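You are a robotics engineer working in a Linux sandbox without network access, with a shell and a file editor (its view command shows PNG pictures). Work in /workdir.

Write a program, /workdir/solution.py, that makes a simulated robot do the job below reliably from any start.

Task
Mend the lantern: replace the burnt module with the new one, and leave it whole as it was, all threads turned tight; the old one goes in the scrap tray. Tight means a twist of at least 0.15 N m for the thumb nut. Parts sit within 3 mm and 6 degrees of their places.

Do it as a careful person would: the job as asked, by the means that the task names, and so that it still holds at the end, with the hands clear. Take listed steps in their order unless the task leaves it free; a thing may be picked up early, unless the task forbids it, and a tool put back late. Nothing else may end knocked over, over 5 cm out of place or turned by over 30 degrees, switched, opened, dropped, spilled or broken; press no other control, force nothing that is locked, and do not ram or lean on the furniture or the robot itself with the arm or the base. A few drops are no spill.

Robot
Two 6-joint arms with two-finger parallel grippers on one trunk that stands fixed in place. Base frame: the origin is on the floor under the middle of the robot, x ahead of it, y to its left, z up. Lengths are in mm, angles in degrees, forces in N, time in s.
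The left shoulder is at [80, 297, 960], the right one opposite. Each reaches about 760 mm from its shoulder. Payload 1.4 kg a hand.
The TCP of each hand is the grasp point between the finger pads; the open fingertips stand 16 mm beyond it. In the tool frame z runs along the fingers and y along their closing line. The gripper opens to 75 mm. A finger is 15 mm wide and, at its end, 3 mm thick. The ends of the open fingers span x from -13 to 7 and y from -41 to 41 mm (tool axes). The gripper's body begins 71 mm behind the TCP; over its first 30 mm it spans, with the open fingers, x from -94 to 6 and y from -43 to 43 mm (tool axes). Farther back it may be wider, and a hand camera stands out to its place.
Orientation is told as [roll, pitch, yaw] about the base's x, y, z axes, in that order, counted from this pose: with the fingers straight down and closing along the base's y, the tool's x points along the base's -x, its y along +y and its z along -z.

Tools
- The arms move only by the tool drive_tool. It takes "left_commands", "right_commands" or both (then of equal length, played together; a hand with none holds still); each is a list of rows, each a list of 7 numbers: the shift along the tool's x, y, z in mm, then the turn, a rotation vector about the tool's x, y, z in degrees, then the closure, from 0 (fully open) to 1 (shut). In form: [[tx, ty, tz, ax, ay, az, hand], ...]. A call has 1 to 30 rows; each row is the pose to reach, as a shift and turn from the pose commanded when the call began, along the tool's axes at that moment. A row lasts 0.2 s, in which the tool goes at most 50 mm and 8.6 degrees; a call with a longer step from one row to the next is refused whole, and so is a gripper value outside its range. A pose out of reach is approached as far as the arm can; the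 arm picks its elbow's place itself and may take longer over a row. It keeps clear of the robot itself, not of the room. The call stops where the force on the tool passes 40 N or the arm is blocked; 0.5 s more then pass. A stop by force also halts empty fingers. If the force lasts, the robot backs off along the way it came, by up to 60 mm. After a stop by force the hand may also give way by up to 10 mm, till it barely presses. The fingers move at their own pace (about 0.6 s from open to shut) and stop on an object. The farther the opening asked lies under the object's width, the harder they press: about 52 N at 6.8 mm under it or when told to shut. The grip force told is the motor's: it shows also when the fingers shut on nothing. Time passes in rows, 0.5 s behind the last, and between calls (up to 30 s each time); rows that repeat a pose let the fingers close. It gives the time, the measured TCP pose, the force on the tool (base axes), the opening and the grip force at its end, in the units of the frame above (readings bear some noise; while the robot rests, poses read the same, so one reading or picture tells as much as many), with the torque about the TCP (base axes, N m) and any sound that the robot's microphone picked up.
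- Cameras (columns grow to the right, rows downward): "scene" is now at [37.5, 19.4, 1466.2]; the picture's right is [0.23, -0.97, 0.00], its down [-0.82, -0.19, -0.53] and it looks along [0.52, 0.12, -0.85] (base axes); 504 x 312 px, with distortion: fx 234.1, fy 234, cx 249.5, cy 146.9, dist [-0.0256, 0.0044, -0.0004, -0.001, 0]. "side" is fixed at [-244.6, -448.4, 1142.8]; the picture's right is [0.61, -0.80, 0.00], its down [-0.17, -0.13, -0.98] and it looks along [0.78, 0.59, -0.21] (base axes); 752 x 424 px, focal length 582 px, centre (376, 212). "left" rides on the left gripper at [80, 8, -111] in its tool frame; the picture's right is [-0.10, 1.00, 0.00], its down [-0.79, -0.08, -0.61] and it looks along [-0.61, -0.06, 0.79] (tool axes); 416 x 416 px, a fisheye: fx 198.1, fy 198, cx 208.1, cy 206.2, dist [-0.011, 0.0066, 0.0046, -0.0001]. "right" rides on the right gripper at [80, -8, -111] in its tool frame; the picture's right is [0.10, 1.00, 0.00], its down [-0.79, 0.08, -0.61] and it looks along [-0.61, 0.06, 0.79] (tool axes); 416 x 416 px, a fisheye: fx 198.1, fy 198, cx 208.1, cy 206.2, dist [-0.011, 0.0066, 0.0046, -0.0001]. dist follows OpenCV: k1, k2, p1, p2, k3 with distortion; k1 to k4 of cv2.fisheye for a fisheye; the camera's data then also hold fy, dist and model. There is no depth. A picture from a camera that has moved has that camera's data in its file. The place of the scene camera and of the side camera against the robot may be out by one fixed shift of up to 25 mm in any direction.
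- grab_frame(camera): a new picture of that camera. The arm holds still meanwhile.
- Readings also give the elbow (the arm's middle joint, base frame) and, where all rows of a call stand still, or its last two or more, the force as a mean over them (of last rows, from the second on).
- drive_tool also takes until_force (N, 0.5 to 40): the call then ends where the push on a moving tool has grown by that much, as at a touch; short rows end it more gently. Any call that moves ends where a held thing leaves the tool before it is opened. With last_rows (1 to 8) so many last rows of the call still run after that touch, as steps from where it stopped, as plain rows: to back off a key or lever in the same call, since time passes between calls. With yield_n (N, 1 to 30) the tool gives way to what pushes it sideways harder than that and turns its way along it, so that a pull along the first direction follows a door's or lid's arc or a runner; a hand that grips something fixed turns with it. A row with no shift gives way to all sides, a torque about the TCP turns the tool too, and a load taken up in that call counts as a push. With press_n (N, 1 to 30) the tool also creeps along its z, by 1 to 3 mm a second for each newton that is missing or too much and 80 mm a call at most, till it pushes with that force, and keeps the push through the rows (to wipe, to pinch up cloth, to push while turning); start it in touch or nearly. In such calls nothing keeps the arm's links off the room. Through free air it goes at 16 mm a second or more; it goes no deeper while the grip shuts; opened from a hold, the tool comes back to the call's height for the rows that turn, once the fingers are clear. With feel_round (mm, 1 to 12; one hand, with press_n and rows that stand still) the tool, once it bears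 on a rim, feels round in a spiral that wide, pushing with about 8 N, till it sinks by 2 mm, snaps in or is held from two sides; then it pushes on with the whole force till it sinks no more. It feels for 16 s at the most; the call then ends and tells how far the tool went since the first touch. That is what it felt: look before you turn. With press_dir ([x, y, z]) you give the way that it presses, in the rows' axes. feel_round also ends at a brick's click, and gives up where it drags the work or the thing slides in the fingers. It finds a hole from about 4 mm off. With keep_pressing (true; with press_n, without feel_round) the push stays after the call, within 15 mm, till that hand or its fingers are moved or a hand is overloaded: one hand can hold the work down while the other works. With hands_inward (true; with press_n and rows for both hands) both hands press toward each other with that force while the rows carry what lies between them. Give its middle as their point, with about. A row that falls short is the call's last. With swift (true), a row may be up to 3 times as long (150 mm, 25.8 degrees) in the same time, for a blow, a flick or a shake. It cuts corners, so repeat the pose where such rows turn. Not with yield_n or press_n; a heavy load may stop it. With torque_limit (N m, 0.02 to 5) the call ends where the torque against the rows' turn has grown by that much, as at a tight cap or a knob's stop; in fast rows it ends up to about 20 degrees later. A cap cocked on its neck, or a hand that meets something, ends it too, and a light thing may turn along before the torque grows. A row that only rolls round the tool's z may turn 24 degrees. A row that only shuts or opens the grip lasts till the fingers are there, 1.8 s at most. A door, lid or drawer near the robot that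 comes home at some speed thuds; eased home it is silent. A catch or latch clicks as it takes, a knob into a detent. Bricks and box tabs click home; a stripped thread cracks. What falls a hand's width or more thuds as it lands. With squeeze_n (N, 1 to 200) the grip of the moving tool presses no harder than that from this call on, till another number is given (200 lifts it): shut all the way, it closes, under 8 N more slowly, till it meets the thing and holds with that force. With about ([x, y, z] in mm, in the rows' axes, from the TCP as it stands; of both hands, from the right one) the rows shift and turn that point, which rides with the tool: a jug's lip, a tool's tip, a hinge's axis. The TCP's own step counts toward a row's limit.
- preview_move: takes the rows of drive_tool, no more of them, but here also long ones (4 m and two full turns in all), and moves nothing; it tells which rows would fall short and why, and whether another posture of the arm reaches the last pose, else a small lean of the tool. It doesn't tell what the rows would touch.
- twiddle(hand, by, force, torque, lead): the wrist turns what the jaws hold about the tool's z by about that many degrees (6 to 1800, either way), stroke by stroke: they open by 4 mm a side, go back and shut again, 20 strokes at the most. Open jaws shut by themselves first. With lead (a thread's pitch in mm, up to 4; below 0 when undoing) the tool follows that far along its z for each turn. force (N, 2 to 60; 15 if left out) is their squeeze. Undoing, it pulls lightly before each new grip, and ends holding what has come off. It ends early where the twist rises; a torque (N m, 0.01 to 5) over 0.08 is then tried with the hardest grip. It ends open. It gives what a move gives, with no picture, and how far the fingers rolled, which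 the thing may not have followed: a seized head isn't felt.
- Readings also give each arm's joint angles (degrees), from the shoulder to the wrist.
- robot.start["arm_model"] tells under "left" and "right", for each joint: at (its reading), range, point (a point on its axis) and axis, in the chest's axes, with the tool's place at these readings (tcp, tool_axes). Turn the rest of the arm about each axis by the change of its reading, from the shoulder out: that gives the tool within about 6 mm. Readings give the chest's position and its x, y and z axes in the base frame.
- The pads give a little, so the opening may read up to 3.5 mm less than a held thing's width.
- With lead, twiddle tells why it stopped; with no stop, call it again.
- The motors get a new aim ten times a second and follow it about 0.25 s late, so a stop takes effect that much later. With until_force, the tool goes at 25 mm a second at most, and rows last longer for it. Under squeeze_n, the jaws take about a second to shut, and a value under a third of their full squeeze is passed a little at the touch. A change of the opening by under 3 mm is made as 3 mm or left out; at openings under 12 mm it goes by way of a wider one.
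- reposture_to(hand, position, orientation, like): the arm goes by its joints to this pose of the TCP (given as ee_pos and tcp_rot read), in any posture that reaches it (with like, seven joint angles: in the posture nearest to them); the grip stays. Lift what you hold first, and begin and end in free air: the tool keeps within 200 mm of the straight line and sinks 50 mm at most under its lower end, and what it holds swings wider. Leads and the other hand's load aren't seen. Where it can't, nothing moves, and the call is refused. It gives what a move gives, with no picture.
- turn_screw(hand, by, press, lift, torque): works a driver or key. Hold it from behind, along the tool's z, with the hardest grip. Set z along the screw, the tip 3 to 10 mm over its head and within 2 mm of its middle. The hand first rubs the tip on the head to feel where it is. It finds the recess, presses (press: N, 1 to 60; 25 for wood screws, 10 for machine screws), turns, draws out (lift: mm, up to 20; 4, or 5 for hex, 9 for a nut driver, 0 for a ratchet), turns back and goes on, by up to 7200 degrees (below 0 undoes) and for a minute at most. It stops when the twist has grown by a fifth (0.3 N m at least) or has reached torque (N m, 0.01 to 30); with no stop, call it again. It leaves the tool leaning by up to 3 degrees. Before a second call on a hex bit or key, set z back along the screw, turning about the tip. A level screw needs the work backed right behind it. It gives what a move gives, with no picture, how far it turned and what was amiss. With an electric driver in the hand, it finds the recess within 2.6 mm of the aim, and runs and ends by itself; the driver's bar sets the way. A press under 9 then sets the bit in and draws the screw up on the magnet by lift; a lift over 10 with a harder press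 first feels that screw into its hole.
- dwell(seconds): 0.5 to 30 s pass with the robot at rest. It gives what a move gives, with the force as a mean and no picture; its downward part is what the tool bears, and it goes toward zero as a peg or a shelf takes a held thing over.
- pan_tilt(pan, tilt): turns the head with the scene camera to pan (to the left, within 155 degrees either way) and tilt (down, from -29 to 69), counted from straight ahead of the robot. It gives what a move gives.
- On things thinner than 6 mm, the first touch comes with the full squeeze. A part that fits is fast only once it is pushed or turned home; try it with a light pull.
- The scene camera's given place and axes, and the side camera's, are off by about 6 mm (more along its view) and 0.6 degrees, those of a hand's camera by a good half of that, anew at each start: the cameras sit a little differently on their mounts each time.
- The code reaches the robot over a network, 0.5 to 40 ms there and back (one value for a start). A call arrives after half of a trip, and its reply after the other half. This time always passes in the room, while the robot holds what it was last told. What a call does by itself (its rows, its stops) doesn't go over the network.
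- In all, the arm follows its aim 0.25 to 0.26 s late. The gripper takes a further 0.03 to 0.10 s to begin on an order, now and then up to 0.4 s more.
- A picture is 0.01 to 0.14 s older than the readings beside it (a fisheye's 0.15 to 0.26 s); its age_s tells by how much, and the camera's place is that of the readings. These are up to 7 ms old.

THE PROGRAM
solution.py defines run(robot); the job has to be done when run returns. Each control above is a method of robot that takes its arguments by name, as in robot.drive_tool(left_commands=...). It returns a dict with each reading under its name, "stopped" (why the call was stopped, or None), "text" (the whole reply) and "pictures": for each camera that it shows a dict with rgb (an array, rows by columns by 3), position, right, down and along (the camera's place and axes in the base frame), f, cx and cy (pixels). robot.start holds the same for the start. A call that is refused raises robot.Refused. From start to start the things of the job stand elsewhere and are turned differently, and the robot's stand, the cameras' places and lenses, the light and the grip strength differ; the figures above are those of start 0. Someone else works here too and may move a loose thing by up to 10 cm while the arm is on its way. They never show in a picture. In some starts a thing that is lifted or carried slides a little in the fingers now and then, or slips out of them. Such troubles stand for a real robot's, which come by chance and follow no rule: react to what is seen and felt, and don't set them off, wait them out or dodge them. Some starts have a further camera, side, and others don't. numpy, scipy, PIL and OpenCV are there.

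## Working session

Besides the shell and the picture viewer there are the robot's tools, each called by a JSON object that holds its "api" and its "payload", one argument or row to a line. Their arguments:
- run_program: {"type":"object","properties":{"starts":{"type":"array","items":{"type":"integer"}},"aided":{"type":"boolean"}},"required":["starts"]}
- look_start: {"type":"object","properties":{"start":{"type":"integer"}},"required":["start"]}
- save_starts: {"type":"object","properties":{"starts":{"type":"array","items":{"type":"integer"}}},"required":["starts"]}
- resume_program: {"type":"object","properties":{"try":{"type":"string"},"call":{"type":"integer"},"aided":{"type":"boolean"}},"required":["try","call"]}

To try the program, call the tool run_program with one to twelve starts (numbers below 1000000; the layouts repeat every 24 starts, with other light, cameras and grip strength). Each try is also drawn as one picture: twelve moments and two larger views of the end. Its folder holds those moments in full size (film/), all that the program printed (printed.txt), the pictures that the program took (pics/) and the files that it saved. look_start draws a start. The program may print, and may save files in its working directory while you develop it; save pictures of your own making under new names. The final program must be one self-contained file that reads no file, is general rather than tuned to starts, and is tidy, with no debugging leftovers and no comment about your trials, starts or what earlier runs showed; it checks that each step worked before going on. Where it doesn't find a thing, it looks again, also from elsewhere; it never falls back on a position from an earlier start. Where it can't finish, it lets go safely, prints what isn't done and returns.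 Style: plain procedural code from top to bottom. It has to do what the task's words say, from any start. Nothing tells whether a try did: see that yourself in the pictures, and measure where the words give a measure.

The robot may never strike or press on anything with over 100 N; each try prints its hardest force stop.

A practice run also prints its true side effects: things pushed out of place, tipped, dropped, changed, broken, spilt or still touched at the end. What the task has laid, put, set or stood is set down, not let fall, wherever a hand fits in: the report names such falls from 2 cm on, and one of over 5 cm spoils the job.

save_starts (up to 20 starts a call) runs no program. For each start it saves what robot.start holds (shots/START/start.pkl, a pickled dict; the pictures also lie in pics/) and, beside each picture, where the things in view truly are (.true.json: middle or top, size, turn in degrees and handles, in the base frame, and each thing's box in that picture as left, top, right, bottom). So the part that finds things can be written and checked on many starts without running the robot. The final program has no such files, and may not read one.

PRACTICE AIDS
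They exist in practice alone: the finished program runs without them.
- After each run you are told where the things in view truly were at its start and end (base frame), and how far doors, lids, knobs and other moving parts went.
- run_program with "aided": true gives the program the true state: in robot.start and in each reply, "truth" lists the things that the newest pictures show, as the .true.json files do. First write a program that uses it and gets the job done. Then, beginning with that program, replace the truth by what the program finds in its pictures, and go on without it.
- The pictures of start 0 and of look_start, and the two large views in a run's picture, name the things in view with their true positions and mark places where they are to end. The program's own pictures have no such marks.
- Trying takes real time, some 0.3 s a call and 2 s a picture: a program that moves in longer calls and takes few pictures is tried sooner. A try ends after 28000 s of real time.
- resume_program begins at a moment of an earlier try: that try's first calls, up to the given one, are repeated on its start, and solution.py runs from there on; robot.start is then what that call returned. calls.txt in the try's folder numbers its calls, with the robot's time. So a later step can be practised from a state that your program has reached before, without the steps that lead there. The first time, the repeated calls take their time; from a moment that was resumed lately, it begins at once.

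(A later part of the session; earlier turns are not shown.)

```bash
cd /workdir; mkdir -p w; cat > w/summ.py <<'E'
import json,glob,pickle,numpy as np
for s in range(24):
    d=pickle.load(open(f'shots/{s}/start.pkl','rb'))
    th={}
    for f in glob.glob(f'shots/{s}/pics/*.true.json'):
        for t in json.load(open(f))['things']:
            k=t['name']+('T' if 'top' in t else '')
            if t['name']=='thumb nut': k+=str(t['centre'])
            th[k]=t
    print(s,list(d['pictures']),d['left_ee_pos'],d['left_tcp_rot'],d['right_ee_pos'],d['right_tcp_rot'],d['head pan, tilt'], d['chest position'])
    for k,t in th.items():
        print('     ',t['name'],t.get('centre',t.get('top')),t['size'],t['yaw'],t.get('foot_top_z'))
E
python3 w/summ.py; python3 -c "
import cv2,scipy,numpy;print(cv2.__version__,scipy.__version__,numpy.__version__)
import matplotlib"
```

```text
0 ['scene', 'right', 'left', 'side'] [294.9, 265.5, 1005.7] [0.6, -0.5, -0.1] [398.0, -301.2, 883.8] [-0.6, -0.2, 0.5] [13.1, 57.7] [-0.0, -0.0, 959.9]
      lantern base [429.0, 232.0, 804.0] [124.0, 72.0, 128.0] -31.0 [740.0, 868.0]
      new module [556.0, 151.0, 760.0] [40.0, 40.0, 40.0] 125.0 [740.0, 780.0]
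      cone reflector [429.0, 232.0, 811.0] [46.0, 44.0, 16.0] -31.0 [803.0, 819.0]
      lantern globe [429.0, 232.0, 818.0] [57.0, 57.0, 64.0] -31.0 [786.0, 850.0]
      lantern hood [429.0, 232.0, 860.0] [122.0, 58.0, 31.0] -31.0 [844.0, 875.0]
      thumb nut [389.0, 256.0, 863.0] [24.0, 24.0, 15.0] -31.0 [856.0, 871.0]
      thumb nut [469.0, 207.0, 863.0] [24.0, 24.0, 15.0] -31.0 [856.0, 871.0]
      burnt module [429.0, 232.0, 812.0] [40.0, 40.0, 40.0] -31.0 [792.0, 832.0]
      scrap tray [544.0, 12.0, 744.0] [104.0, 84.0] -176.0 None
      scrap tray [544.0, 12.0, 753.0] [120.0, 100.0, 26.0] -176.0 [740.0, 766.0]
1 ['scene', 'right', 'left', 'side'] [294.3, 154.5, 1029.4] [-0.1, 0.1, -0.3] [264.2, -51.3, 1005.5] [-0.5, 1.2, 0.3] [17.3, 50.9] [0.2, -0.1, 960.0]
      lantern base [451.0, 111.0, 804.0] [124.0, 72.0, 128.0] -46.0 [740.0, 868.0]
      new module [409.0, -118.0, 760.0] [40.0, 40.0, 40.0] -117.0 [740.0, 780.0]
      cone reflector [451.0, 111.0, 811.0] [46.0, 44.0, 16.0] -46.0 [803.0, 819.0]
      lantern globe [451.0, 111.0, 818.0] [57.0, 57.0, 64.0] -46.0 [786.0, 850.0]
      lantern hood [451.0, 111.0, 860.0] [122.0, 58.0, 31.0] -46.0 [844.0, 875.0]
      thumb nut [418.0, 145.0, 863.0] [24.0, 24.0, 15.0] -46.0 [856.0, 871.0]
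      thumb nut [483.0, 77.0, 863.0] [24.0, 24.0, 15.0] -46.0 [856.0, 871.0]
      burnt module [451.0, 111.0, 812.0] [40.0, 40.0, 40.0] -46.0 [792.0, 832.0]
      scrap tray [515.0, -170.0, 744.0] [104.0, 84.0] -90.0 None
      scrap tray [515.0, -170.0, 753.0] [120.0, 100.0, 26.0] -90.0 [740.0, 766.0]
2 ['scene', 'right', 'left', 'side'] [336.9, 276.3, 1004.2] [-0.5, -0.3, 0.0] [396.8, -296.8, 884.1] [0.6, -0.1, 0.7] [26.7, 51.0] [0.2, -0.0, 960.0]
      lantern base [503.0, 239.0, 804.0] [124.0, 72.0, 128.0] -75.0 [740.0, 868.0]
      new module [399.0, 11.0, 760.0] [40.0, 40.0, 40.0] 108.0 [740.0, 780.0]
      cone reflector [503.0, 239.0, 811.0] [46.0, 44.0, 16.0] -75.0 [803.0, 819.0]
      lantern globe [503.0, 239.0, 818.0] [57.0, 57.0, 64.0] -75.0 [786.0, 850.0]
      lantern hood [503.0, 239.0, 860.0] [122.0, 58.0, 31.0] -75.0 [844.0, 875.0]
      thumb nut [490.0, 284.0, 863.0] [24.0, 24.0, 15.0] -75.0 [856.0, 871.0]
      thumb nut [515.0, 193.0, 863.0] [24.0, 24.0, 15.0] -75.0 [856.0, 871.0]
      burnt module [503.0, 239.0, 812.0] [40.0, 40.0, 40.0] -75.0 [792.0, 832.0]
      scrap tray [543.0, 27.0, 744.0] [104.0, 84.0] 15.0 None
      scrap tray [543.0, 27.0, 753.0] [120.0, 100.0, 26.0] 15.0 [740.0, 766.0]
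      round lens [385.0, 620.0, 745.0] [44.0, 44.0, 10.0] -90.0 [740.0, 750.0]
      wide reflector [475.0, 610.0, 751.0] [44.0, 44.0, 23.0] -90.0 [740.0, 763.0]
3 ['scene', 'right', 'left', 'side'] [287.4, 269.2, 1004.8] [-0.4, 0.0, -0.1] [397.7, -304.1, 883.8] [-0.6, -0.2, 0.1] [24.4, 61.9] [0.2, -0.2, 960.0]
      lantern base [524.0, 231.0, 804.0] [124.0, 72.0, 128.0] -73.0 [740.0, 868.0]
      new module [490.0, 413.0, 760.0] [40.0, 40.0, 40.0] 74.0 [740.0, 780.0]
      cone reflector [524.0, 231.0, 811.0] [46.0, 44.0, 16.0] -73.0 [803.0, 819.0]
      lantern globe [524.0, 231.0, 818.0] [57.0, 57.0, 64.0] -73.0 [786.0, 850.0]
      lantern hood [524.0, 231.0, 860.0] [122.0, 58.0, 31.0] -73.0 [844.0, 875.0]
      thumb nut [511.0, 276.0, 863.0] [24.0, 24.0, 15.0] -73.0 [856.0, 871.0]
      thumb nut [538.0, 186.0, 863.0] [24.0, 24.0, 15.0] -73.0 [856.0, 871.0]
      burnt module [524.0, 231.0, 812.0] [40.0, 40.0, 40.0] -73.0 [792.0, 832.0]
      scrap tray [294.0, 192.0, 744.0] [104.0, 84.0] -39.0 None
      scrap tray [294.0, 192.0, 753.0] [120.0, 100.0, 26.0] -39.0 [740.0, 766.0]
4 ['scene', 'right', 'left', 'side'] [278.1, 182.4, 1005.6] [-0.6, 0.0, -0.3] [266.8, -65.3, 1004.8] [-0.3, -0.5, 0.3] [7.6, 60.0] [0.1, -0.0, 960.0]
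      lantern base [391.0, 114.0, 804.0] [124.0, 72.0, 128.0] -54.0 [740.0, 868.0]
      new module [506.0, 78.0, 760.0] [40.0, 40.0, 40.0] 95.0 [740.0, 780.0]
      cone reflector [391.0, 114.0, 811.0] [46.0, 44.0, 16.0] -54.0 [803.0, 819.0]
      lantern globe [391.0, 114.0, 818.0] [57.0, 57.0, 64.0] -54.0 [786.0, 850.0]
      lantern hood [391.0, 114.0, 860.0] [122.0, 58.0, 31.0] -54.0 [844.0, 875.0]
      thumb nut [364.0, 153.0, 863.0] [24.0, 24.0, 15.0] -54.0 [856.0, 871.0]
      thumb nut [419.0, 76.0, 863.0] [24.0, 24.0, 15.0] -54.0 [856.0, 871.0]
      burnt module [391.0, 114.0, 812.0] [40.0, 40.0, 40.0] -54.0 [792.0, 832.0]
      scrap tray [353.0, -60.0, 744.0] [104.0, 84.0] -178.0 None
      scrap tray [353.0, -60.0, 753.0] [120.0, 100.0, 26.0] -178.0 [740.0, 766.0]
5 ['scene', 'right', 'left', 'side'] [284.5, 170.5, 1005.7] [0.0, 1.0, 0.0] [297.3, -149.3, 1005.8] [0.8, -0.2, 0.2] [-4.5, 56.7] [0.0, 0.1, 960.0]
      lantern base [487.0, 50.0, 804.0] [124.0, 72.0, 128.0] -62.0 [740.0, 868.0]
      new module [582.0, 242.0, 760.0] [40.0, 40.0, 40.0] 156.0 [740.0, 780.0]
      cone reflector [487.0, 50.0, 811.0] [46.0, 44.0, 16.0] -62.0 [803.0, 819.0]
      lantern globe [487.0, 50.0, 818.0] [57.0, 57.0, 64.0] -62.0 [786.0, 850.0]
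      lantern hood [487.0, 50.0, 860.0] [122.0, 58.0, 31.0] -62.0 [844.0, 875.0]
      thumb nut [465.0, 91.0, 863.0] [24.0, 24.0, 15.0] -62.0 [856.0, 871.0]
      thumb nut [509.0, 8.0, 863.0] [24.0, 24.0, 15.0] -62.0 [856.0, 871.0]
      burnt module [487.0, 50.0, 812.0] [40.0, 40.0, 40.0] -62.0 [792.0, 832.0]
      scrap tray [615.0, -170.0, 744.0] [104.0, 84.0] -90.0 None
      scrap tray [615.0, -170.0, 753.0] [120.0, 100.0, 26.0] -90.0 [740.0, 766.0]
6 ['scene', 'right', 'left', 'side'] [298.7, 146.1, 1005.9] [-0.6, 0.0, -0.5] [258.8, -89.7, 1005.0] [-0.1, -0.4, 0.3] [8.1, 55.9] [0.2, -0.1, 959.8]
      lantern base [503.0, 55.0, 804.0] [124.0, 72.0, 128.0] -160.0 [740.0, 868.0]
      new module [486.0, 257.0, 760.0] [40.0, 40.0, 40.0] -35.0 [740.0, 780.0]
      cone reflector [503.0, 55.0, 811.0] [46.0, 44.0, 16.0] -160.0 [803.0, 819.0]
      lantern globe [503.0, 55.0, 818.0] [57.0, 57.0, 64.0] -160.0 [786.0, 850.0]
      lantern hood [503.0, 55.0, 860.0] [122.0, 58.0, 31.0] -160.0 [844.0, 875.0]
      thumb nut [547.0, 71.0, 863.0] [24.0, 24.0, 15.0] -160.0 [856.0, 871.0]
      thumb nut [459.0, 39.0, 863.0] [24.0, 24.0, 15.0] -160.0 [856.0, 871.0]
      burnt module [503.0, 55.0, 812.0] [40.0, 40.0, 40.0] -160.0 [792.0, 832.0]
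      scrap tray [515.0, -170.0, 744.0] [104.0, 84.0] -90.0 None
      scrap tray [515.0, -170.0, 753.0] [120.0, 100.0, 26.0] -90.0 [740.0, 766.0]
7 ['scene', 'right', 'left', 'side'] [308.8, 249.1, 1005.1] [0.6, -0.3, -0.1] [269.5, -37.3, 1006.1] [0.6, 0.2, 0.2] [23.0, 59.7] [0.1, -0.1, 960.0]
      lantern base [395.0, 180.0, 804.0] [124.0, 72.0, 128.0] -110.0 [740.0, 868.0]
      new module [658.0, 298.0, 760.0] [40.0, 40.0, 40.0] -52.0 [740.0, 780.0]
      cone reflector [395.0, 180.0, 811.0] [46.0, 44.0, 16.0] -110.0 [803.0, 819.0]
      lantern globe [395.0, 180.0, 818.0] [57.0, 57.0, 64.0] -110.0 [786.0, 850.0]
      lantern hood [395.0, 180.0, 860.0] [122.0, 58.0, 31.0] -110.0 [844.0, 875.0]
      thumb nut [411.0, 225.0, 863.0] [24.0, 24.0, 15.0] -110.0 [856.0, 871.0]
      thumb nut [379.0, 136.0, 863.0] [24.0, 24.0, 15.0] -110.0 [856.0, 871.0]
      burnt module [395.0, 180.0, 812.0] [40.0, 40.0, 40.0] -110.0 [792.0, 832.0]
      scrap tray [605.0, 39.0, 744.0] [104.0, 84.0] 101.0 None
      scrap tray [605.0, 39.0, 753.0] [120.0, 100.0, 26.0] 101.0 [740.0, 766.0]
8 ['scene', 'right', 'left', 'side'] [274.1, 21.8, 1006.8] [0.0, -0.9, -0.2] [314.8, -238.3, 1005.8] [0.5, -0.3, 0.0] [-1.3, 62.2] [-0.0, 0.0, 960.0]
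      lantern base [316.0, -106.0, 804.0] [124.0, 72.0, 128.0] -114.0 [740.0, 868.0]
      new module [526.0, 229.0, 760.0] [40.0, 40.0, 40.0] 111.0 [740.0, 780.0]
      cone reflector [316.0, -106.0, 811.0] [46.0, 44.0, 16.0] -114.0 [803.0, 819.0]
      lantern globe [316.0, -106.0, 818.0] [57.0, 57.0, 64.0] -114.0 [786.0, 850.0]
      lantern hood [316.0, -106.0, 860.0] [122.0, 58.0, 31.0] -114.0 [844.0, 875.0]
      thumb nut [335.0, -63.0, 863.0] [24.0, 24.0, 15.0] -114.0 [856.0, 871.0]
      thumb nut [297.0, -149.0, 863.0] [24.0, 24.0, 15.0] -114.0 [856.0, 871.0]
      burnt module [316.0, -106.0, 812.0] [40.0, 40.0, 40.0] -114.0 [792.0, 832.0]
      scrap tray [536.0, 43.0, 744.0] [104.0, 84.0] -73.0 None
      scrap tray [536.0, 43.0, 753.0] [120.0, 100.0, 26.0] -73.0 [740.0, 766.0]
9 ['scene', 'right', 'left', 'side'] [282.9, 176.3, 1005.9] [-0.4, -0.1, -0.3] [269.5, -42.8, 1006.1] [1.1, -0.1, 0.2] [2.7, 58.1] [-0.0, -0.0, 960.1]
      lantern base [432.0, 107.0, 804.0] [124.0, 72.0, 128.0] -61.0 [740.0, 868.0]
      new module [457.0, -25.0, 760.0] [40.0, 40.0, 40.0] 123.0 [740.0, 780.0]
      cone reflector [432.0, 107.0, 811.0] [46.0, 44.0, 16.0] -61.0 [803.0, 819.0]
      lantern globe [432.0, 107.0, 818.0] [57.0, 57.0, 64.0] -61.0 [786.0, 850.0]
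      lantern hood [432.0, 107.0, 860.0] [122.0, 58.0, 31.0] -61.0 [844.0, 875.0]
      thumb nut [409.0, 148.0, 863.0] [24.0, 24.0, 15.0] -61.0 [856.0, 871.0]
      thumb nut [455.0, 66.0, 863.0] [24.0, 24.0, 15.0] -61.0 [856.0, 871.0]
      burnt module [432.0, 107.0, 812.0] [40.0, 40.0, 40.0] -61.0 [792.0, 832.0]
      scrap tray [565.0, -70.0, 744.0] [104.0, 84.0] -90.0 None
      scrap tray [565.0, -70.0, 753.0] [120.0, 100.0, 26.0] -90.0 [740.0, 766.0]
10 ['scene', 'right', 'left', 'side'] [256.9, 89.0, 1006.4] [-0.8, 0.1, -0.2] [290.9, -162.1, 1005.4] [0.6, 0.0, 0.2] [-5.6, 56.9] [0.0, 0.1, 959.8]
      lantern base [456.0, -72.0, 804.0] [124.0, 72.0, 128.0] -85.0 [740.0, 868.0]
      new module [565.0, 202.0, 760.0] [40.0, 40.0, 40.0] 45.0 [740.0, 780.0]
      cone reflector [456.0, -72.0, 811.0] [46.0, 44.0, 16.0] -85.0 [803.0, 819.0]
      lantern globe [456.0, -72.0, 818.0] [57.0, 57.0, 64.0] -85.0 [786.0, 850.0]
      lantern hood [456.0, -72.0, 860.0] [122.0, 58.0, 31.0] -85.0 [844.0, 875.0]
      thumb nut [451.0, -25.0, 863.0] [24.0, 24.0, 15.0] -85.0 [856.0, 871.0]
      thumb nut [460.0, -119.0, 863.0] [24.0, 24.0, 15.0] -85.0 [856.0, 871.0]
      burnt module [456.0, -72.0, 812.0] [40.0, 40.0, 40.0] -85.0 [792.0, 832.0]
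      scrap tray [615.0, -70.0, 744.0] [104.0, 84.0] -90.0 None
      scrap tray [615.0, -70.0, 753.0] [120.0, 100.0, 26.0] -90.0 [740.0, 766.0]
11 ['scene', 'right', 'left', 'side'] [305.7, 251.4, 1032.9] [0.3, -0.4, -0.2] [270.1, -39.5, 1005.0] [-0.1, -0.1, 0.3] [4.2, 56.6] [0.0, -0.0, 960.0]
      lantern base [496.0, 205.0, 804.0] [124.0, 72.0, 128.0] -41.0 [740.0, 868.0]
      new module [415.0, -26.0, 760.0] [40.0, 40.0, 40.0] -170.0 [740.0, 780.0]
      cone reflector [496.0, 205.0, 811.0] [46.0, 44.0, 16.0] -41.0 [803.0, 819.0]
      lantern globe [496.0, 205.0, 818.0] [57.0, 57.0, 64.0] -41.0 [786.0, 850.0]
      lantern hood [496.0, 205.0, 860.0] [122.0, 58.0, 31.0] -41.0 [844.0, 875.0]
      thumb nut [461.0, 236.0, 863.0] [24.0, 24.0, 15.0] -41.0 [856.0, 871.0]
      thumb nut [532.0, 174.0, 863.0] [24.0, 24.0, 15.0] -41.0 [856.0, 871.0]
      burnt module [496.0, 205.0, 812.0] [40.0, 40.0, 40.0] -41.0 [792.0, 832.0]
      scrap tray [515.0, -170.0, 744.0] [104.0, 84.0] -90.0 None
      scrap tray [515.0, -170.0, 753.0] [120.0, 100.0, 26.0] -90.0 [740.0, 766.0]
      round lens [335.0, 520.0, 745.0] [44.0, 44.0, 10.0] -90.0 [740.0, 750.0]
      wide reflector [425.0, 510.0, 751.0] [44.0, 44.0, 23.0] -90.0 [740.0, 763.0]
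      torch bezel [515.0, 490.0, 750.0] [51.0, 51.0, 20.0] -90.0 [740.0, 760.0]
12 ['scene', 'right', 'left', 'side'] [265.8, 69.3, 1006.3] [0.0, -0.6, -0.3] [293.3, -162.1, 1005.4] [-0.3, -0.5, 0.3] [-1.1, 56.9] [0.1, -0.1, 960.1]
      lantern base [442.0, -66.0, 804.0] [124.0, 72.0, 128.0] -80.0 [740.0, 868.0]
      new module [581.0, 180.0, 760.0] [40.0, 40.0, 40.0] -49.0 [740.0, 780.0]
      cone reflector [442.0, -66.0, 811.0] [46.0, 44.0, 16.0] -80.0 [803.0, 819.0]
      lantern globe [442.0, -66.0, 818.0] [57.0, 57.0, 64.0] -80.0 [786.0, 850.0]
      lantern hood [442.0, -66.0, 860.0] [122.0, 58.0, 31.0] -80.0 [844.0, 875.0]
      thumb nut [434.0, -19.0, 863.0] [24.0, 24.0, 15.0] -80.0 [856.0, 871.0]
      thumb nut [450.0, -112.0, 863.0] [24.0, 24.0, 15.0] -80.0 [856.0, 871.0]
      burnt module [442.0, -66.0, 812.0] [40.0, 40.0, 40.0] -80.0 [792.0, 832.0]
      scrap tray [600.0, -46.0, 744.0] [104.0, 84.0] -179.0 None
      scrap tray [600.0, -46.0, 753.0] [120.0, 100.0, 26.0] -179.0 [740.0, 766.0]
13 ['scene', 'right', 'left', 'side'] [290.2, 163.6, 1006.2] [-0.7, -0.2, -0.3] [262.9, -86.9, 1032.1] [0.7, -1.3, 0.0] [14.3, 57.3] [-0.1, 0.0, 960.1]
      lantern base [497.0, 82.0, 804.0] [124.0, 72.0, 128.0] -121.0 [740.0, 868.0]
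      new module [353.0, 184.0, 760.0] [40.0, 40.0, 40.0] 91.0 [740.0, 780.0]
      cone reflector [497.0, 82.0, 811.0] [46.0, 44.0, 16.0] -121.0 [803.0, 819.0]
      lantern globe [497.0, 82.0, 818.0] [57.0, 57.0, 64.0] -121.0 [786.0, 850.0]
      lantern hood [497.0, 82.0, 860.0] [122.0, 58.0, 31.0] -121.0 [844.0, 875.0]
      thumb nut [521.0, 123.0, 863.0] [24.0, 24.0, 15.0] -121.0 [856.0, 871.0]
      thumb nut [473.0, 42.0, 863.0] [24.0, 24.0, 15.0] -121.0 [856.0, 871.0]
      burnt module [497.0, 82.0, 812.0] [40.0, 40.0, 40.0] -121.0 [792.0, 832.0]
      scrap tray [465.0, -70.0, 744.0] [104.0, 84.0] -90.0 None
      scrap tray [465.0, -70.0, 753.0] [120.0, 100.0, 26.0] -90.0 [740.0, 766.0]
      leaflet [705.0, 120.0, 873.0] [420.0, 193.0, 265.0] -92.0 [740.0, 1005.0]
14 ['scene', 'right', 'left', 'side'] [297.0, 154.6, 1005.4] [0.3, -0.4, -0.3] [257.0, -95.4, 1004.8] [-0.1, -0.5, 0.3] [6.4, 57.9] [-0.1, -0.1, 959.9]
      lantern base [453.0, 45.0, 804.0] [124.0, 72.0, 128.0] -110.0 [740.0, 868.0]
      new module [546.0, 268.0, 760.0] [40.0, 40.0, 40.0] 89.0 [740.0, 780.0]
      cone reflector [453.0, 45.0, 811.0] [46.0, 44.0, 16.0] -110.0 [803.0, 819.0]
      lantern globe [453.0, 45.0, 818.0] [57.0, 57.0, 64.0] -110.0 [786.0, 850.0]
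      lantern hood [453.0, 45.0, 860.0] [122.0, 58.0, 31.0] -110.0 [844.0, 875.0]
      thumb nut [469.0, 89.0, 863.0] [24.0, 24.0, 15.0] -110.0 [856.0, 871.0]
      thumb nut [437.0, 1.0, 863.0] [24.0, 24.0, 15.0] -110.0 [856.0, 871.0]
      burnt module [453.0, 45.0, 812.0] [40.0, 40.0, 40.0] -110.0 [792.0, 832.0]
      scrap tray [615.0, -170.0, 744.0] [104.0, 84.0] -90.0 None
      scrap tray [615.0, -170.0, 753.0] [120.0, 100.0, 26.0] -90.0 [740.0, 766.0]
15 ['scene', 'right', 'left', 'side'] [324.1, 227.8, 1006.4] [-0.4, -0.8, -0.2] [262.6, -71.9, 1006.3] [0.5, 0.1, 0.2] [13.1, 58.8] [0.3, 0.0, 959.9]
      lantern base [406.0, 71.0, 804.0] [124.0, 72.0, 128.0] -99.0 [740.0, 868.0]
      new module [486.0, 385.0, 760.0] [40.0, 40.0, 40.0] -112.0 [740.0, 780.0]
      cone reflector [406.0, 71.0, 811.0] [46.0, 44.0, 16.0] -99.0 [803.0, 819.0]
      lantern globe [406.0, 71.0, 818.0] [57.0, 57.0, 64.0] -99.0 [786.0, 850.0]
      lantern hood [405.0, 71.0, 860.0] [122.0, 58.0, 31.0] -99.0 [844.0, 875.0]
      thumb nut [413.0, 117.0, 863.0] [24.0, 24.0, 15.0] -99.0 [856.0, 871.0]
      thumb nut [398.0, 25.0, 863.0] [24.0, 24.0, 15.0] -99.0 [856.0, 871.0]
      burnt module [406.0, 71.0, 812.0] [40.0, 40.0, 40.0] -99.0 [792.0, 832.0]
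      scrap tray [565.0, -20.0, 744.0] [104.0, 84.0] -90.0 None
      scrap tray [565.0, -20.0, 753.0] [120.0, 100.0, 26.0] -90.0 [740.0, 766.0]
16 ['scene', 'right', 'left', 'side'] [295.8, 264.6, 1005.2] [0.4, -0.4, 0.0] [265.2, -58.3, 1005.4] [0.4, 0.4, 0.3] [8.7, 54.1] [0.1, -0.2, 960.1]
      lantern base [515.0, 156.0, 804.0] [124.0, 72.0, 128.0] -64.0 [740.0, 868.0]
      new module [697.0, 150.0, 760.0] [40.0, 40.0, 40.0] -98.0 [740.0, 780.0]
      cone reflector [515.0, 156.0, 811.0] [46.0, 44.0, 16.0] -64.0 [803.0, 819.0]
      lantern globe [515.0, 156.0, 818.0] [57.0, 57.0, 64.0] -64.0 [786.0, 850.0]
      lantern hood [515.0, 156.0, 860.0] [122.0, 58.0, 31.0] -64.0 [844.0, 875.0]
      thumb nut [494.0, 198.0, 863.0] [24.0, 24.0, 15.0] -64.0 [856.0, 871.0]
      thumb nut [535.0, 114.0, 863.0] [24.0, 24.0, 15.0] -64.0 [856.0, 871.0]
      burnt module [515.0, 156.0, 812.0] [40.0, 40.0, 40.0] -64.0 [792.0, 832.0]
      scrap tray [599.0, -30.0, 744.0] [104.0, 84.0] 161.0 None
      scrap tray [599.0, -30.0, 753.0] [120.0, 100.0, 26.0] 161.0 [740.0, 766.0]
      round lens [485.0, 570.0, 745.0] [44.0, 44.0, 10.0] -90.0 [740.0, 750.0]
17 ['scene', 'right', 'left', 'side'] [261.9, 81.6, 1005.4] [0.0, -0.4, -0.2] [302.0, -152.6, 1009.9] [0.5, -1.5, 0.0] [8.7, 58.1] [0.1, 0.1, 960.0]
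      lantern base [449.0, -9.0, 804.0] [124.0, 72.0, 128.0] -95.0 [740.0, 868.0]
      new module [411.0, 108.0, 760.0] [40.0, 40.0, 40.0] -164.0 [740.0, 780.0]
      cone reflector [449.0, -9.0, 811.0] [46.0, 44.0, 16.0] -95.0 [803.0, 819.0]
      lantern globe [449.0, -9.0, 818.0] [57.0, 57.0, 64.0] -95.0 [786.0, 850.0]
      lantern hood [449.0, -9.0, 860.0] [122.0, 58.0, 31.0] -95.0 [844.0, 875.0]
      thumb nut [453.0, 37.0, 863.0] [24.0, 24.0, 15.0] -95.0 [856.0, 871.0]
      thumb nut [445.0, -56.0, 863.0] [24.0, 24.0, 15.0] -95.0 [856.0, 871.0]
      burnt module [449.0, -9.0, 812.0] [40.0, 40.0, 40.0] -95.0 [792.0, 832.0]
      scrap tray [618.0, -51.0, 744.0] [104.0, 84.0] 149.0 None
      scrap tray [618.0, -51.0, 753.0] [120.0, 100.0, 26.0] 149.0 [740.0, 766.0]
18 ['scene', 'right', 'left', 'side'] [258.3, 299.1, 1004.6] [0.3, 0.0, -0.2] [398.0, -303.4, 884.0] [-0.4, -0.3, 0.0] [18.5, 58.7] [-0.1, 0.1, 959.8]
      lantern base [391.0, 258.0, 804.0] [124.0, 72.0, 128.0] -58.0 [740.0, 868.0]
      new module [383.0, 56.0, 760.0] [40.0, 40.0, 40.0] 104.0 [740.0, 780.0]
      cone reflector [391.0, 258.0, 811.0] [46.0, 44.0, 16.0] -58.0 [803.0, 819.0]
      lantern globe [391.0, 258.0, 818.0] [57.0, 57.0, 64.0] -58.0 [786.0, 850.0]
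      lantern hood [391.0, 258.0, 860.0] [122.0, 58.0, 31.0] -58.0 [844.0, 875.0]
      thumb nut [366.0, 298.0, 863.0] [24.0, 24.0, 15.0] -58.0 [856.0, 871.0]
      thumb nut [416.0, 218.0, 863.0] [24.0, 24.0, 15.0] -58.0 [856.0, 871.0]
      burnt module [391.0, 258.0, 812.0] [40.0, 40.0, 40.0] -58.0 [792.0, 832.0]
      scrap tray [505.0, 48.0, 744.0] [104.0, 84.0] -142.0 None
      round lens [285.0, 520.0, 745.0] [44.0, 44.0, 10.0] -90.0 [740.0, 750.0]
      wide reflector [375.0, 510.0, 751.0] [44.0, 44.0, 23.0] -90.0 [740.0, 763.0]
      torch bezel [465.0, 490.0, 750.0] [51.0, 51.0, 20.0] -90.0 [740.0, 760.0]
      scrap tray [505.0, 48.0, 753.0] [120.0, 100.0, 26.0] -142.0 [740.0, 766.0]
      torch head [445.0, 590.0, 761.0] [47.0, 47.0, 42.0] -90.0 [740.0, 782.0]
19 ['scene', 'right', 'left', 'side'] [278.9, 281.1, 1005.1] [0.4, -0.2, -0.1] [272.1, -10.8, 1005.8] [0.6, 0.2, 0.3] [17.7, 54.9] [-0.0, -0.0, 960.1]
      lantern base [480.0, 272.0, 804.0] [124.0, 72.0, 128.0] -98.0 [740.0, 868.0]
      new module [623.0, 265.0, 760.0] [40.0, 40.0, 40.0] 117.0 [740.0, 780.0]
      cone reflector [480.0, 272.0, 811.0] [46.0, 44.0, 16.0] -98.0 [803.0, 819.0]
      lantern globe [480.0, 272.0, 818.0] [57.0, 57.0, 64.0] -98.0 [786.0, 850.0]
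      lantern hood [480.0, 272.0, 860.0] [122.0, 58.0, 31.0] -98.0 [844.0, 875.0]
      thumb nut [486.0, 318.0, 863.0] [24.0, 24.0, 15.0] -98.0 [856.0, 871.0]
      thumb nut [473.0, 225.0, 863.0] [24.0, 24.0, 15.0] -98.0 [856.0, 871.0]
      burnt module [480.0, 272.0, 812.0] [40.0, 40.0, 40.0] -98.0 [792.0, 832.0]
      scrap tray [519.0, 91.0, 744.0] [104.0, 84.0] 129.0 None
      scrap tray [519.0, 91.0, 753.0] [120.0, 100.0, 26.0] 129.0 [740.0, 766.0]
20 ['scene', 'right', 'left', 'side'] [313.8, 297.6, 1005.9] [0.7, 0.9, -0.2] [271.3, -24.1, 1005.9] [0.6, 0.1, 0.2] [13.3, 56.4] [-0.1, 0.0, 959.9]
      lantern base [528.0, 209.0, 804.0] [124.0, 72.0, 128.0] -138.0 [740.0, 868.0]
      new module [376.0, -39.0, 760.0] [40.0, 40.0, 40.0] 169.0 [740.0, 780.0]
      cone reflector [528.0, 209.0, 811.0] [46.0, 44.0, 16.0] -138.0 [803.0, 819.0]
      lantern globe [528.0, 209.0, 818.0] [57.0, 57.0, 64.0] -138.0 [786.0, 850.0]
      lantern hood [528.0, 209.0, 860.0] [122.0, 58.0, 31.0] -138.0 [844.0, 875.0]
      thumb nut [563.0, 240.0, 863.0] [24.0, 24.0, 15.0] -138.0 [856.0, 871.0]
      thumb nut [493.0, 177.0, 863.0] [24.0, 24.0, 15.0] -138.0 [856.0, 871.0]
      burnt module [528.0, 209.0, 812.0] [40.0, 40.0, 40.0] -138.0 [792.0, 832.0]
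      scrap tray [539.0, 51.0, 744.0] [104.0, 84.0] 164.0 None
      round lens [335.0, 520.0, 745.0] [44.0, 44.0, 10.0] -90.0 [740.0, 750.0]
      wide reflector [425.0, 510.0, 751.0] [44.0, 44.0, 23.0] -90.0 [740.0, 763.0]
      scrap tray [539.0, 51.0, 753.0] [120.0, 100.0, 26.0] 164.0 [740.0, 766.0]
      torch bezel [515.0, 490.0, 750.0] [51.0, 51.0, 20.0] -90.0 [740.0, 760.0]
      torch head [495.0, 590.0, 761.0] [47.0, 47.0, 42.0] -90.0 [740.0, 782.0]
21 ['scene', 'right', 'left', 'side'] [264.4, 69.8, 1006.4] [-0.3, -0.2, -0.2] [295.0, -161.6, 1005.2] [-0.4, -0.5, 0.0] [-4.1, 58.5] [0.2, -0.1, 960.0]
      lantern base [483.0, -52.0, 804.0] [124.0, 72.0, 128.0] -25.0 [740.0, 868.0]
      new module [345.0, 85.0, 760.0] [40.0, 40.0, 40.0] 165.0 [740.0, 780.0]
      cone reflector [483.0, -52.0, 811.0] [46.0, 44.0, 16.0] -25.0 [803.0, 819.0]
      lantern globe [483.0, -52.0, 818.0] [57.0, 57.0, 64.0] -25.0 [786.0, 850.0]
      lantern hood [483.0, -52.0, 860.0] [122.0, 58.0, 31.0] -25.0 [844.0, 875.0]
      thumb nut [440.0, -32.0, 863.0] [24.0, 24.0, 15.0] -25.0 [856.0, 871.0]
      thumb nut [526.0, -72.0, 863.0] [24.0, 24.0, 15.0] -25.0 [856.0, 871.0]
      burnt module [483.0, -52.0, 812.0] [40.0, 40.0, 40.0] -25.0 [792.0, 832.0]
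      scrap tray [515.0, -220.0, 744.0] [104.0, 84.0] -90.0 None
      scrap tray [515.0, -220.0, 753.0] [120.0, 100.0, 26.0] -90.0 [740.0, 766.0]
22 ['scene', 'right', 'left', 'side'] [308.2, 352.7, 1005.1] [-0.3, -0.5, -0.7] [397.0, -304.3, 883.5] [-0.5, 0.0, 0.0] [23.4, 60.0] [-0.0, -0.1, 960.1]
      lantern base [386.0, 221.0, 804.0] [124.0, 72.0, 128.0] -123.0 [740.0, 868.0]
      new module [443.0, 415.0, 760.0] [40.0, 40.0, 40.0] -163.0 [740.0, 780.0]
      cone reflector [386.0, 221.0, 811.0] [46.0, 44.0, 16.0] -123.0 [803.0, 819.0]
      lantern globe [386.0, 221.0, 818.0] [57.0, 57.0, 64.0] -123.0 [786.0, 850.0]
      lantern hood [386.0, 221.0, 860.0] [122.0, 58.0, 31.0] -123.0 [844.0, 875.0]
      thumb nut [412.0, 260.0, 863.0] [24.0, 24.0, 15.0] -123.0 [856.0, 871.0]
      thumb nut [361.0, 181.0, 863.0] [24.0, 24.0, 15.0] -123.0 [856.0, 871.0]
      burnt module [386.0, 221.0, 812.0] [40.0, 40.0, 40.0] -123.0 [792.0, 832.0]
      scrap tray [397.0, 40.0, 744.0] [104.0, 84.0] 96.0 None
      scrap tray [397.0, 40.0, 753.0] [120.0, 100.0, 26.0] 96.0 [740.0, 766.0]
      wide reflector [375.0, 660.0, 751.0] [44.0, 44.0, 23.0] -90.0 [740.0, 763.0]
      round lens [285.0, 670.0, 745.0] [44.0, 44.0, 10.0] -90.0 [740.0, 750.0]
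      torch bezel [465.0, 640.0, 750.0] [51.0, 51.0, 20.0] -90.0 [740.0, 760.0]
23 ['scene', 'right', 'left', 'side'] [269.0, 53.0, 1006.3] [0.1, -0.6, -0.2] [316.1, -235.0, 1005.2] [0.6, 0.0, 0.1] [-12.4, 62.8] [-0.0, 0.1, 960.0]
      lantern base [363.0, -35.0, 804.0] [124.0, 72.0, 128.0] -84.0 [740.0, 868.0]
      new module [298.0, -318.0, 760.0] [40.0, 40.0, 40.0] -138.0 [740.0, 780.0]
      cone reflector [363.0, -35.0, 811.0] [46.0, 44.0, 16.0] -84.0 [803.0, 819.0]
      lantern globe [363.0, -35.0, 818.0] [57.0, 57.0, 64.0] -84.0 [786.0, 850.0]
      lantern hood [363.0, -35.0, 860.0] [122.0, 58.0, 31.0] -84.0 [844.0, 875.0]
      thumb nut [358.0, 12.0, 863.0] [24.0, 24.0, 15.0] -84.0 [856.0, 871.0]
      thumb nut [368.0, -82.0, 863.0] [24.0, 24.0, 15.0] -84.0 [856.0, 871.0]
      burnt module [363.0, -35.0, 812.0] [40.0, 40.0, 40.0] -84.0 [792.0, 832.0]
      scrap tray [404.0, -262.0, 744.0] [104.0, 84.0] 90.0 None
      scrap tray [404.0, -262.0, 753.0] [120.0, 100.0, 26.0] 90.0 [740.0, 766.0]
      leaflet [643.0, -392.0, 873.0] [420.0, 193.0, 265.0] -135.0 [740.0, 1005.0]
4.12.0 1.16.1 2.3.5Traceback (most recent call last):
  File "<string>", line 3, in <module>
    import matplotlib
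ModuleNotFoundError: No module named 'matplotlib'
```

```bash
cd /workdir; python3 -c "
from PIL import Image
im=Image.open('shots/0/pics/000_side.png').crop((230,130,520,370)).resize((1450,1200),Image.LANCZOS); im.save('w/a.png')
W=Image.new('RGB',(504*4,312*6))
for s in range(24): W.paste(Image.open(f'shots/{s}/pics/000_scene.png'),(504*(s%4),312*(s//4)))
W.save('w/b.png')
"
```

```text
(no output)
```

View /workdir/w/a.png

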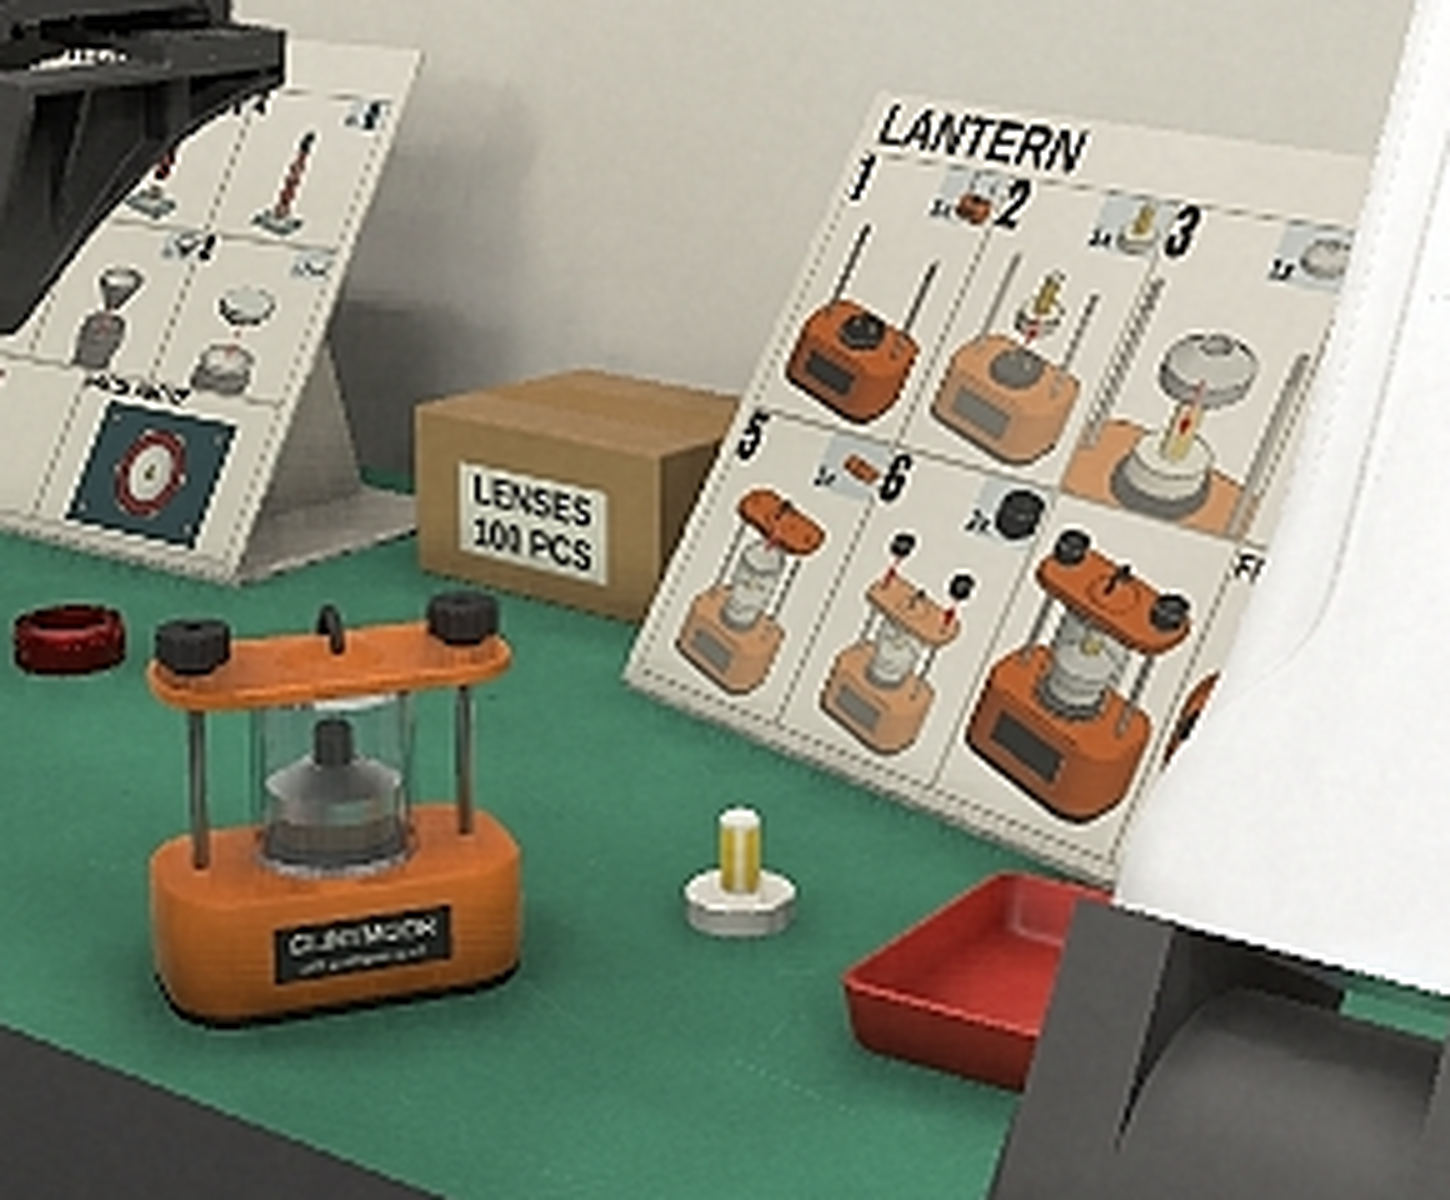

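View /workdir/w/b.png

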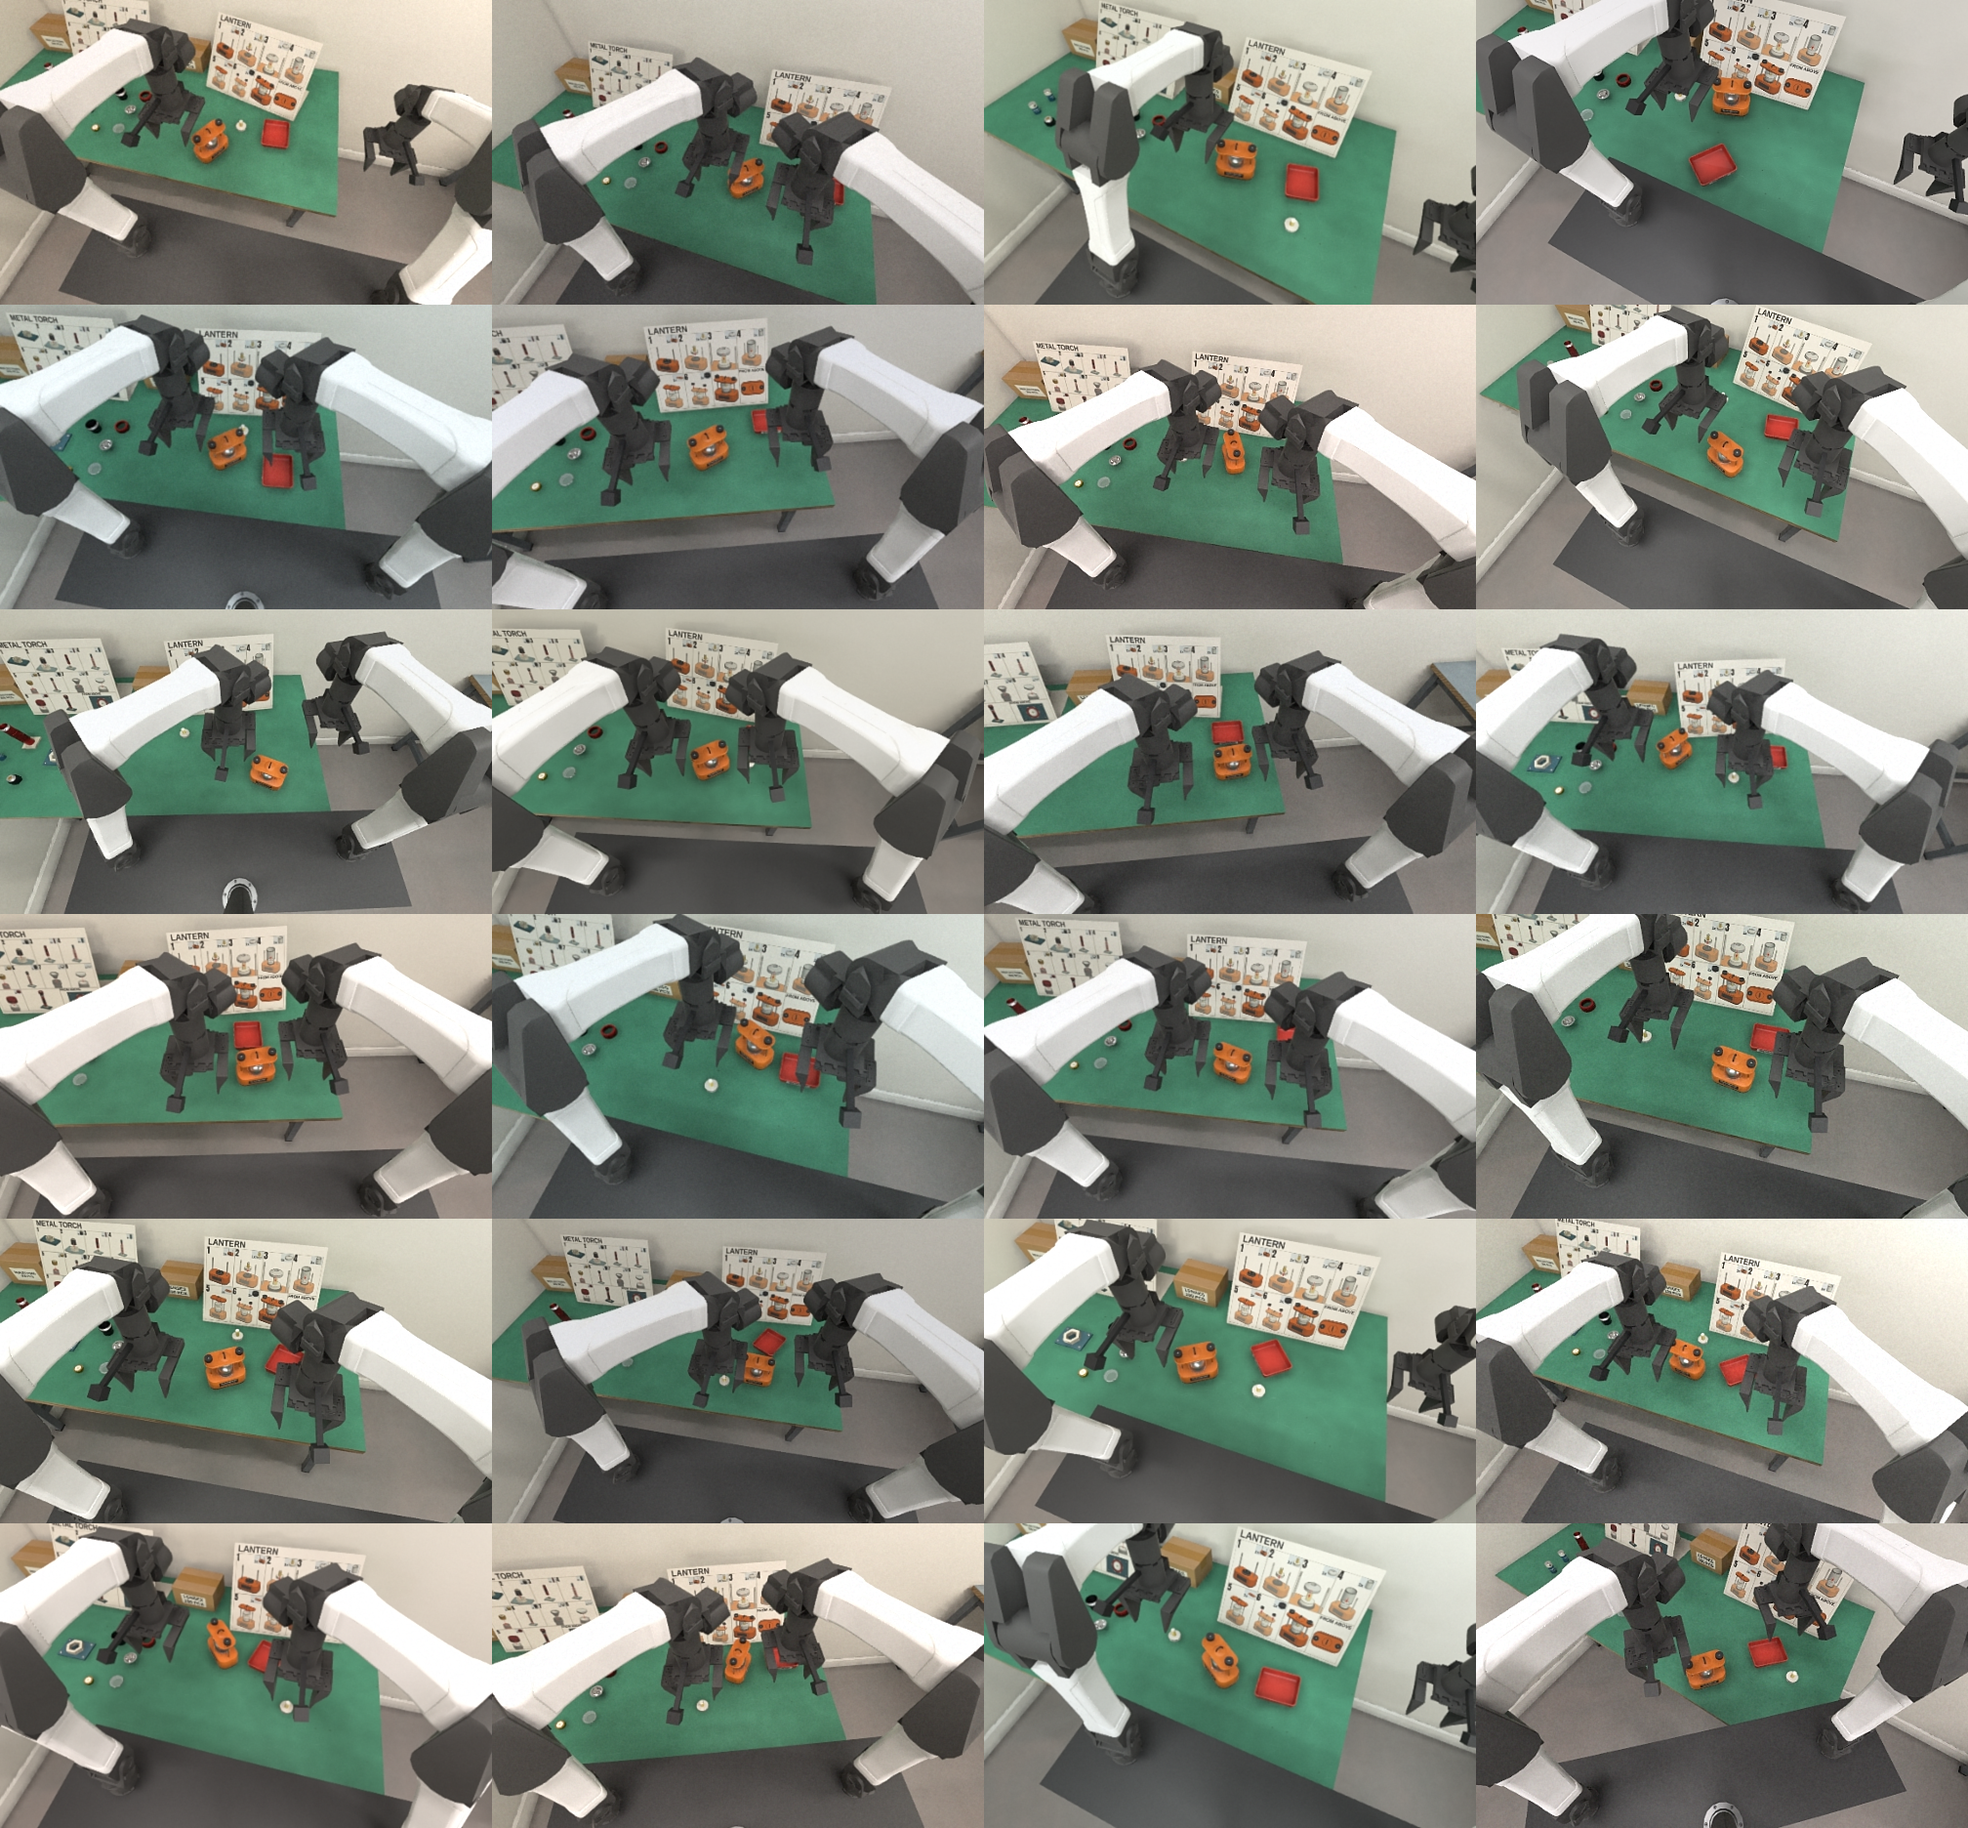

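```bash
cd /workdir; python3 -c "
from PIL import Image
W=Image.new('RGB',(500*4,282*6))
for s in range(24): W.paste(Image.open(f'shots/{s}/pics/000_side.png').resize((500,282)),(500*(s%4),282*(s//4)))
W.save('w/a.png')
W=Image.new('RGB',(416*4,416*3))
for i,s in enumerate([0,1,2,4,7,9,11,13,17,18,19,22]): W.paste(Image.open(f'shots/{s}/pics/000_left.png'),(416*(i%4),416*(i//4)))
W.save('w/b.png')
"
```

```text
(no output)
```

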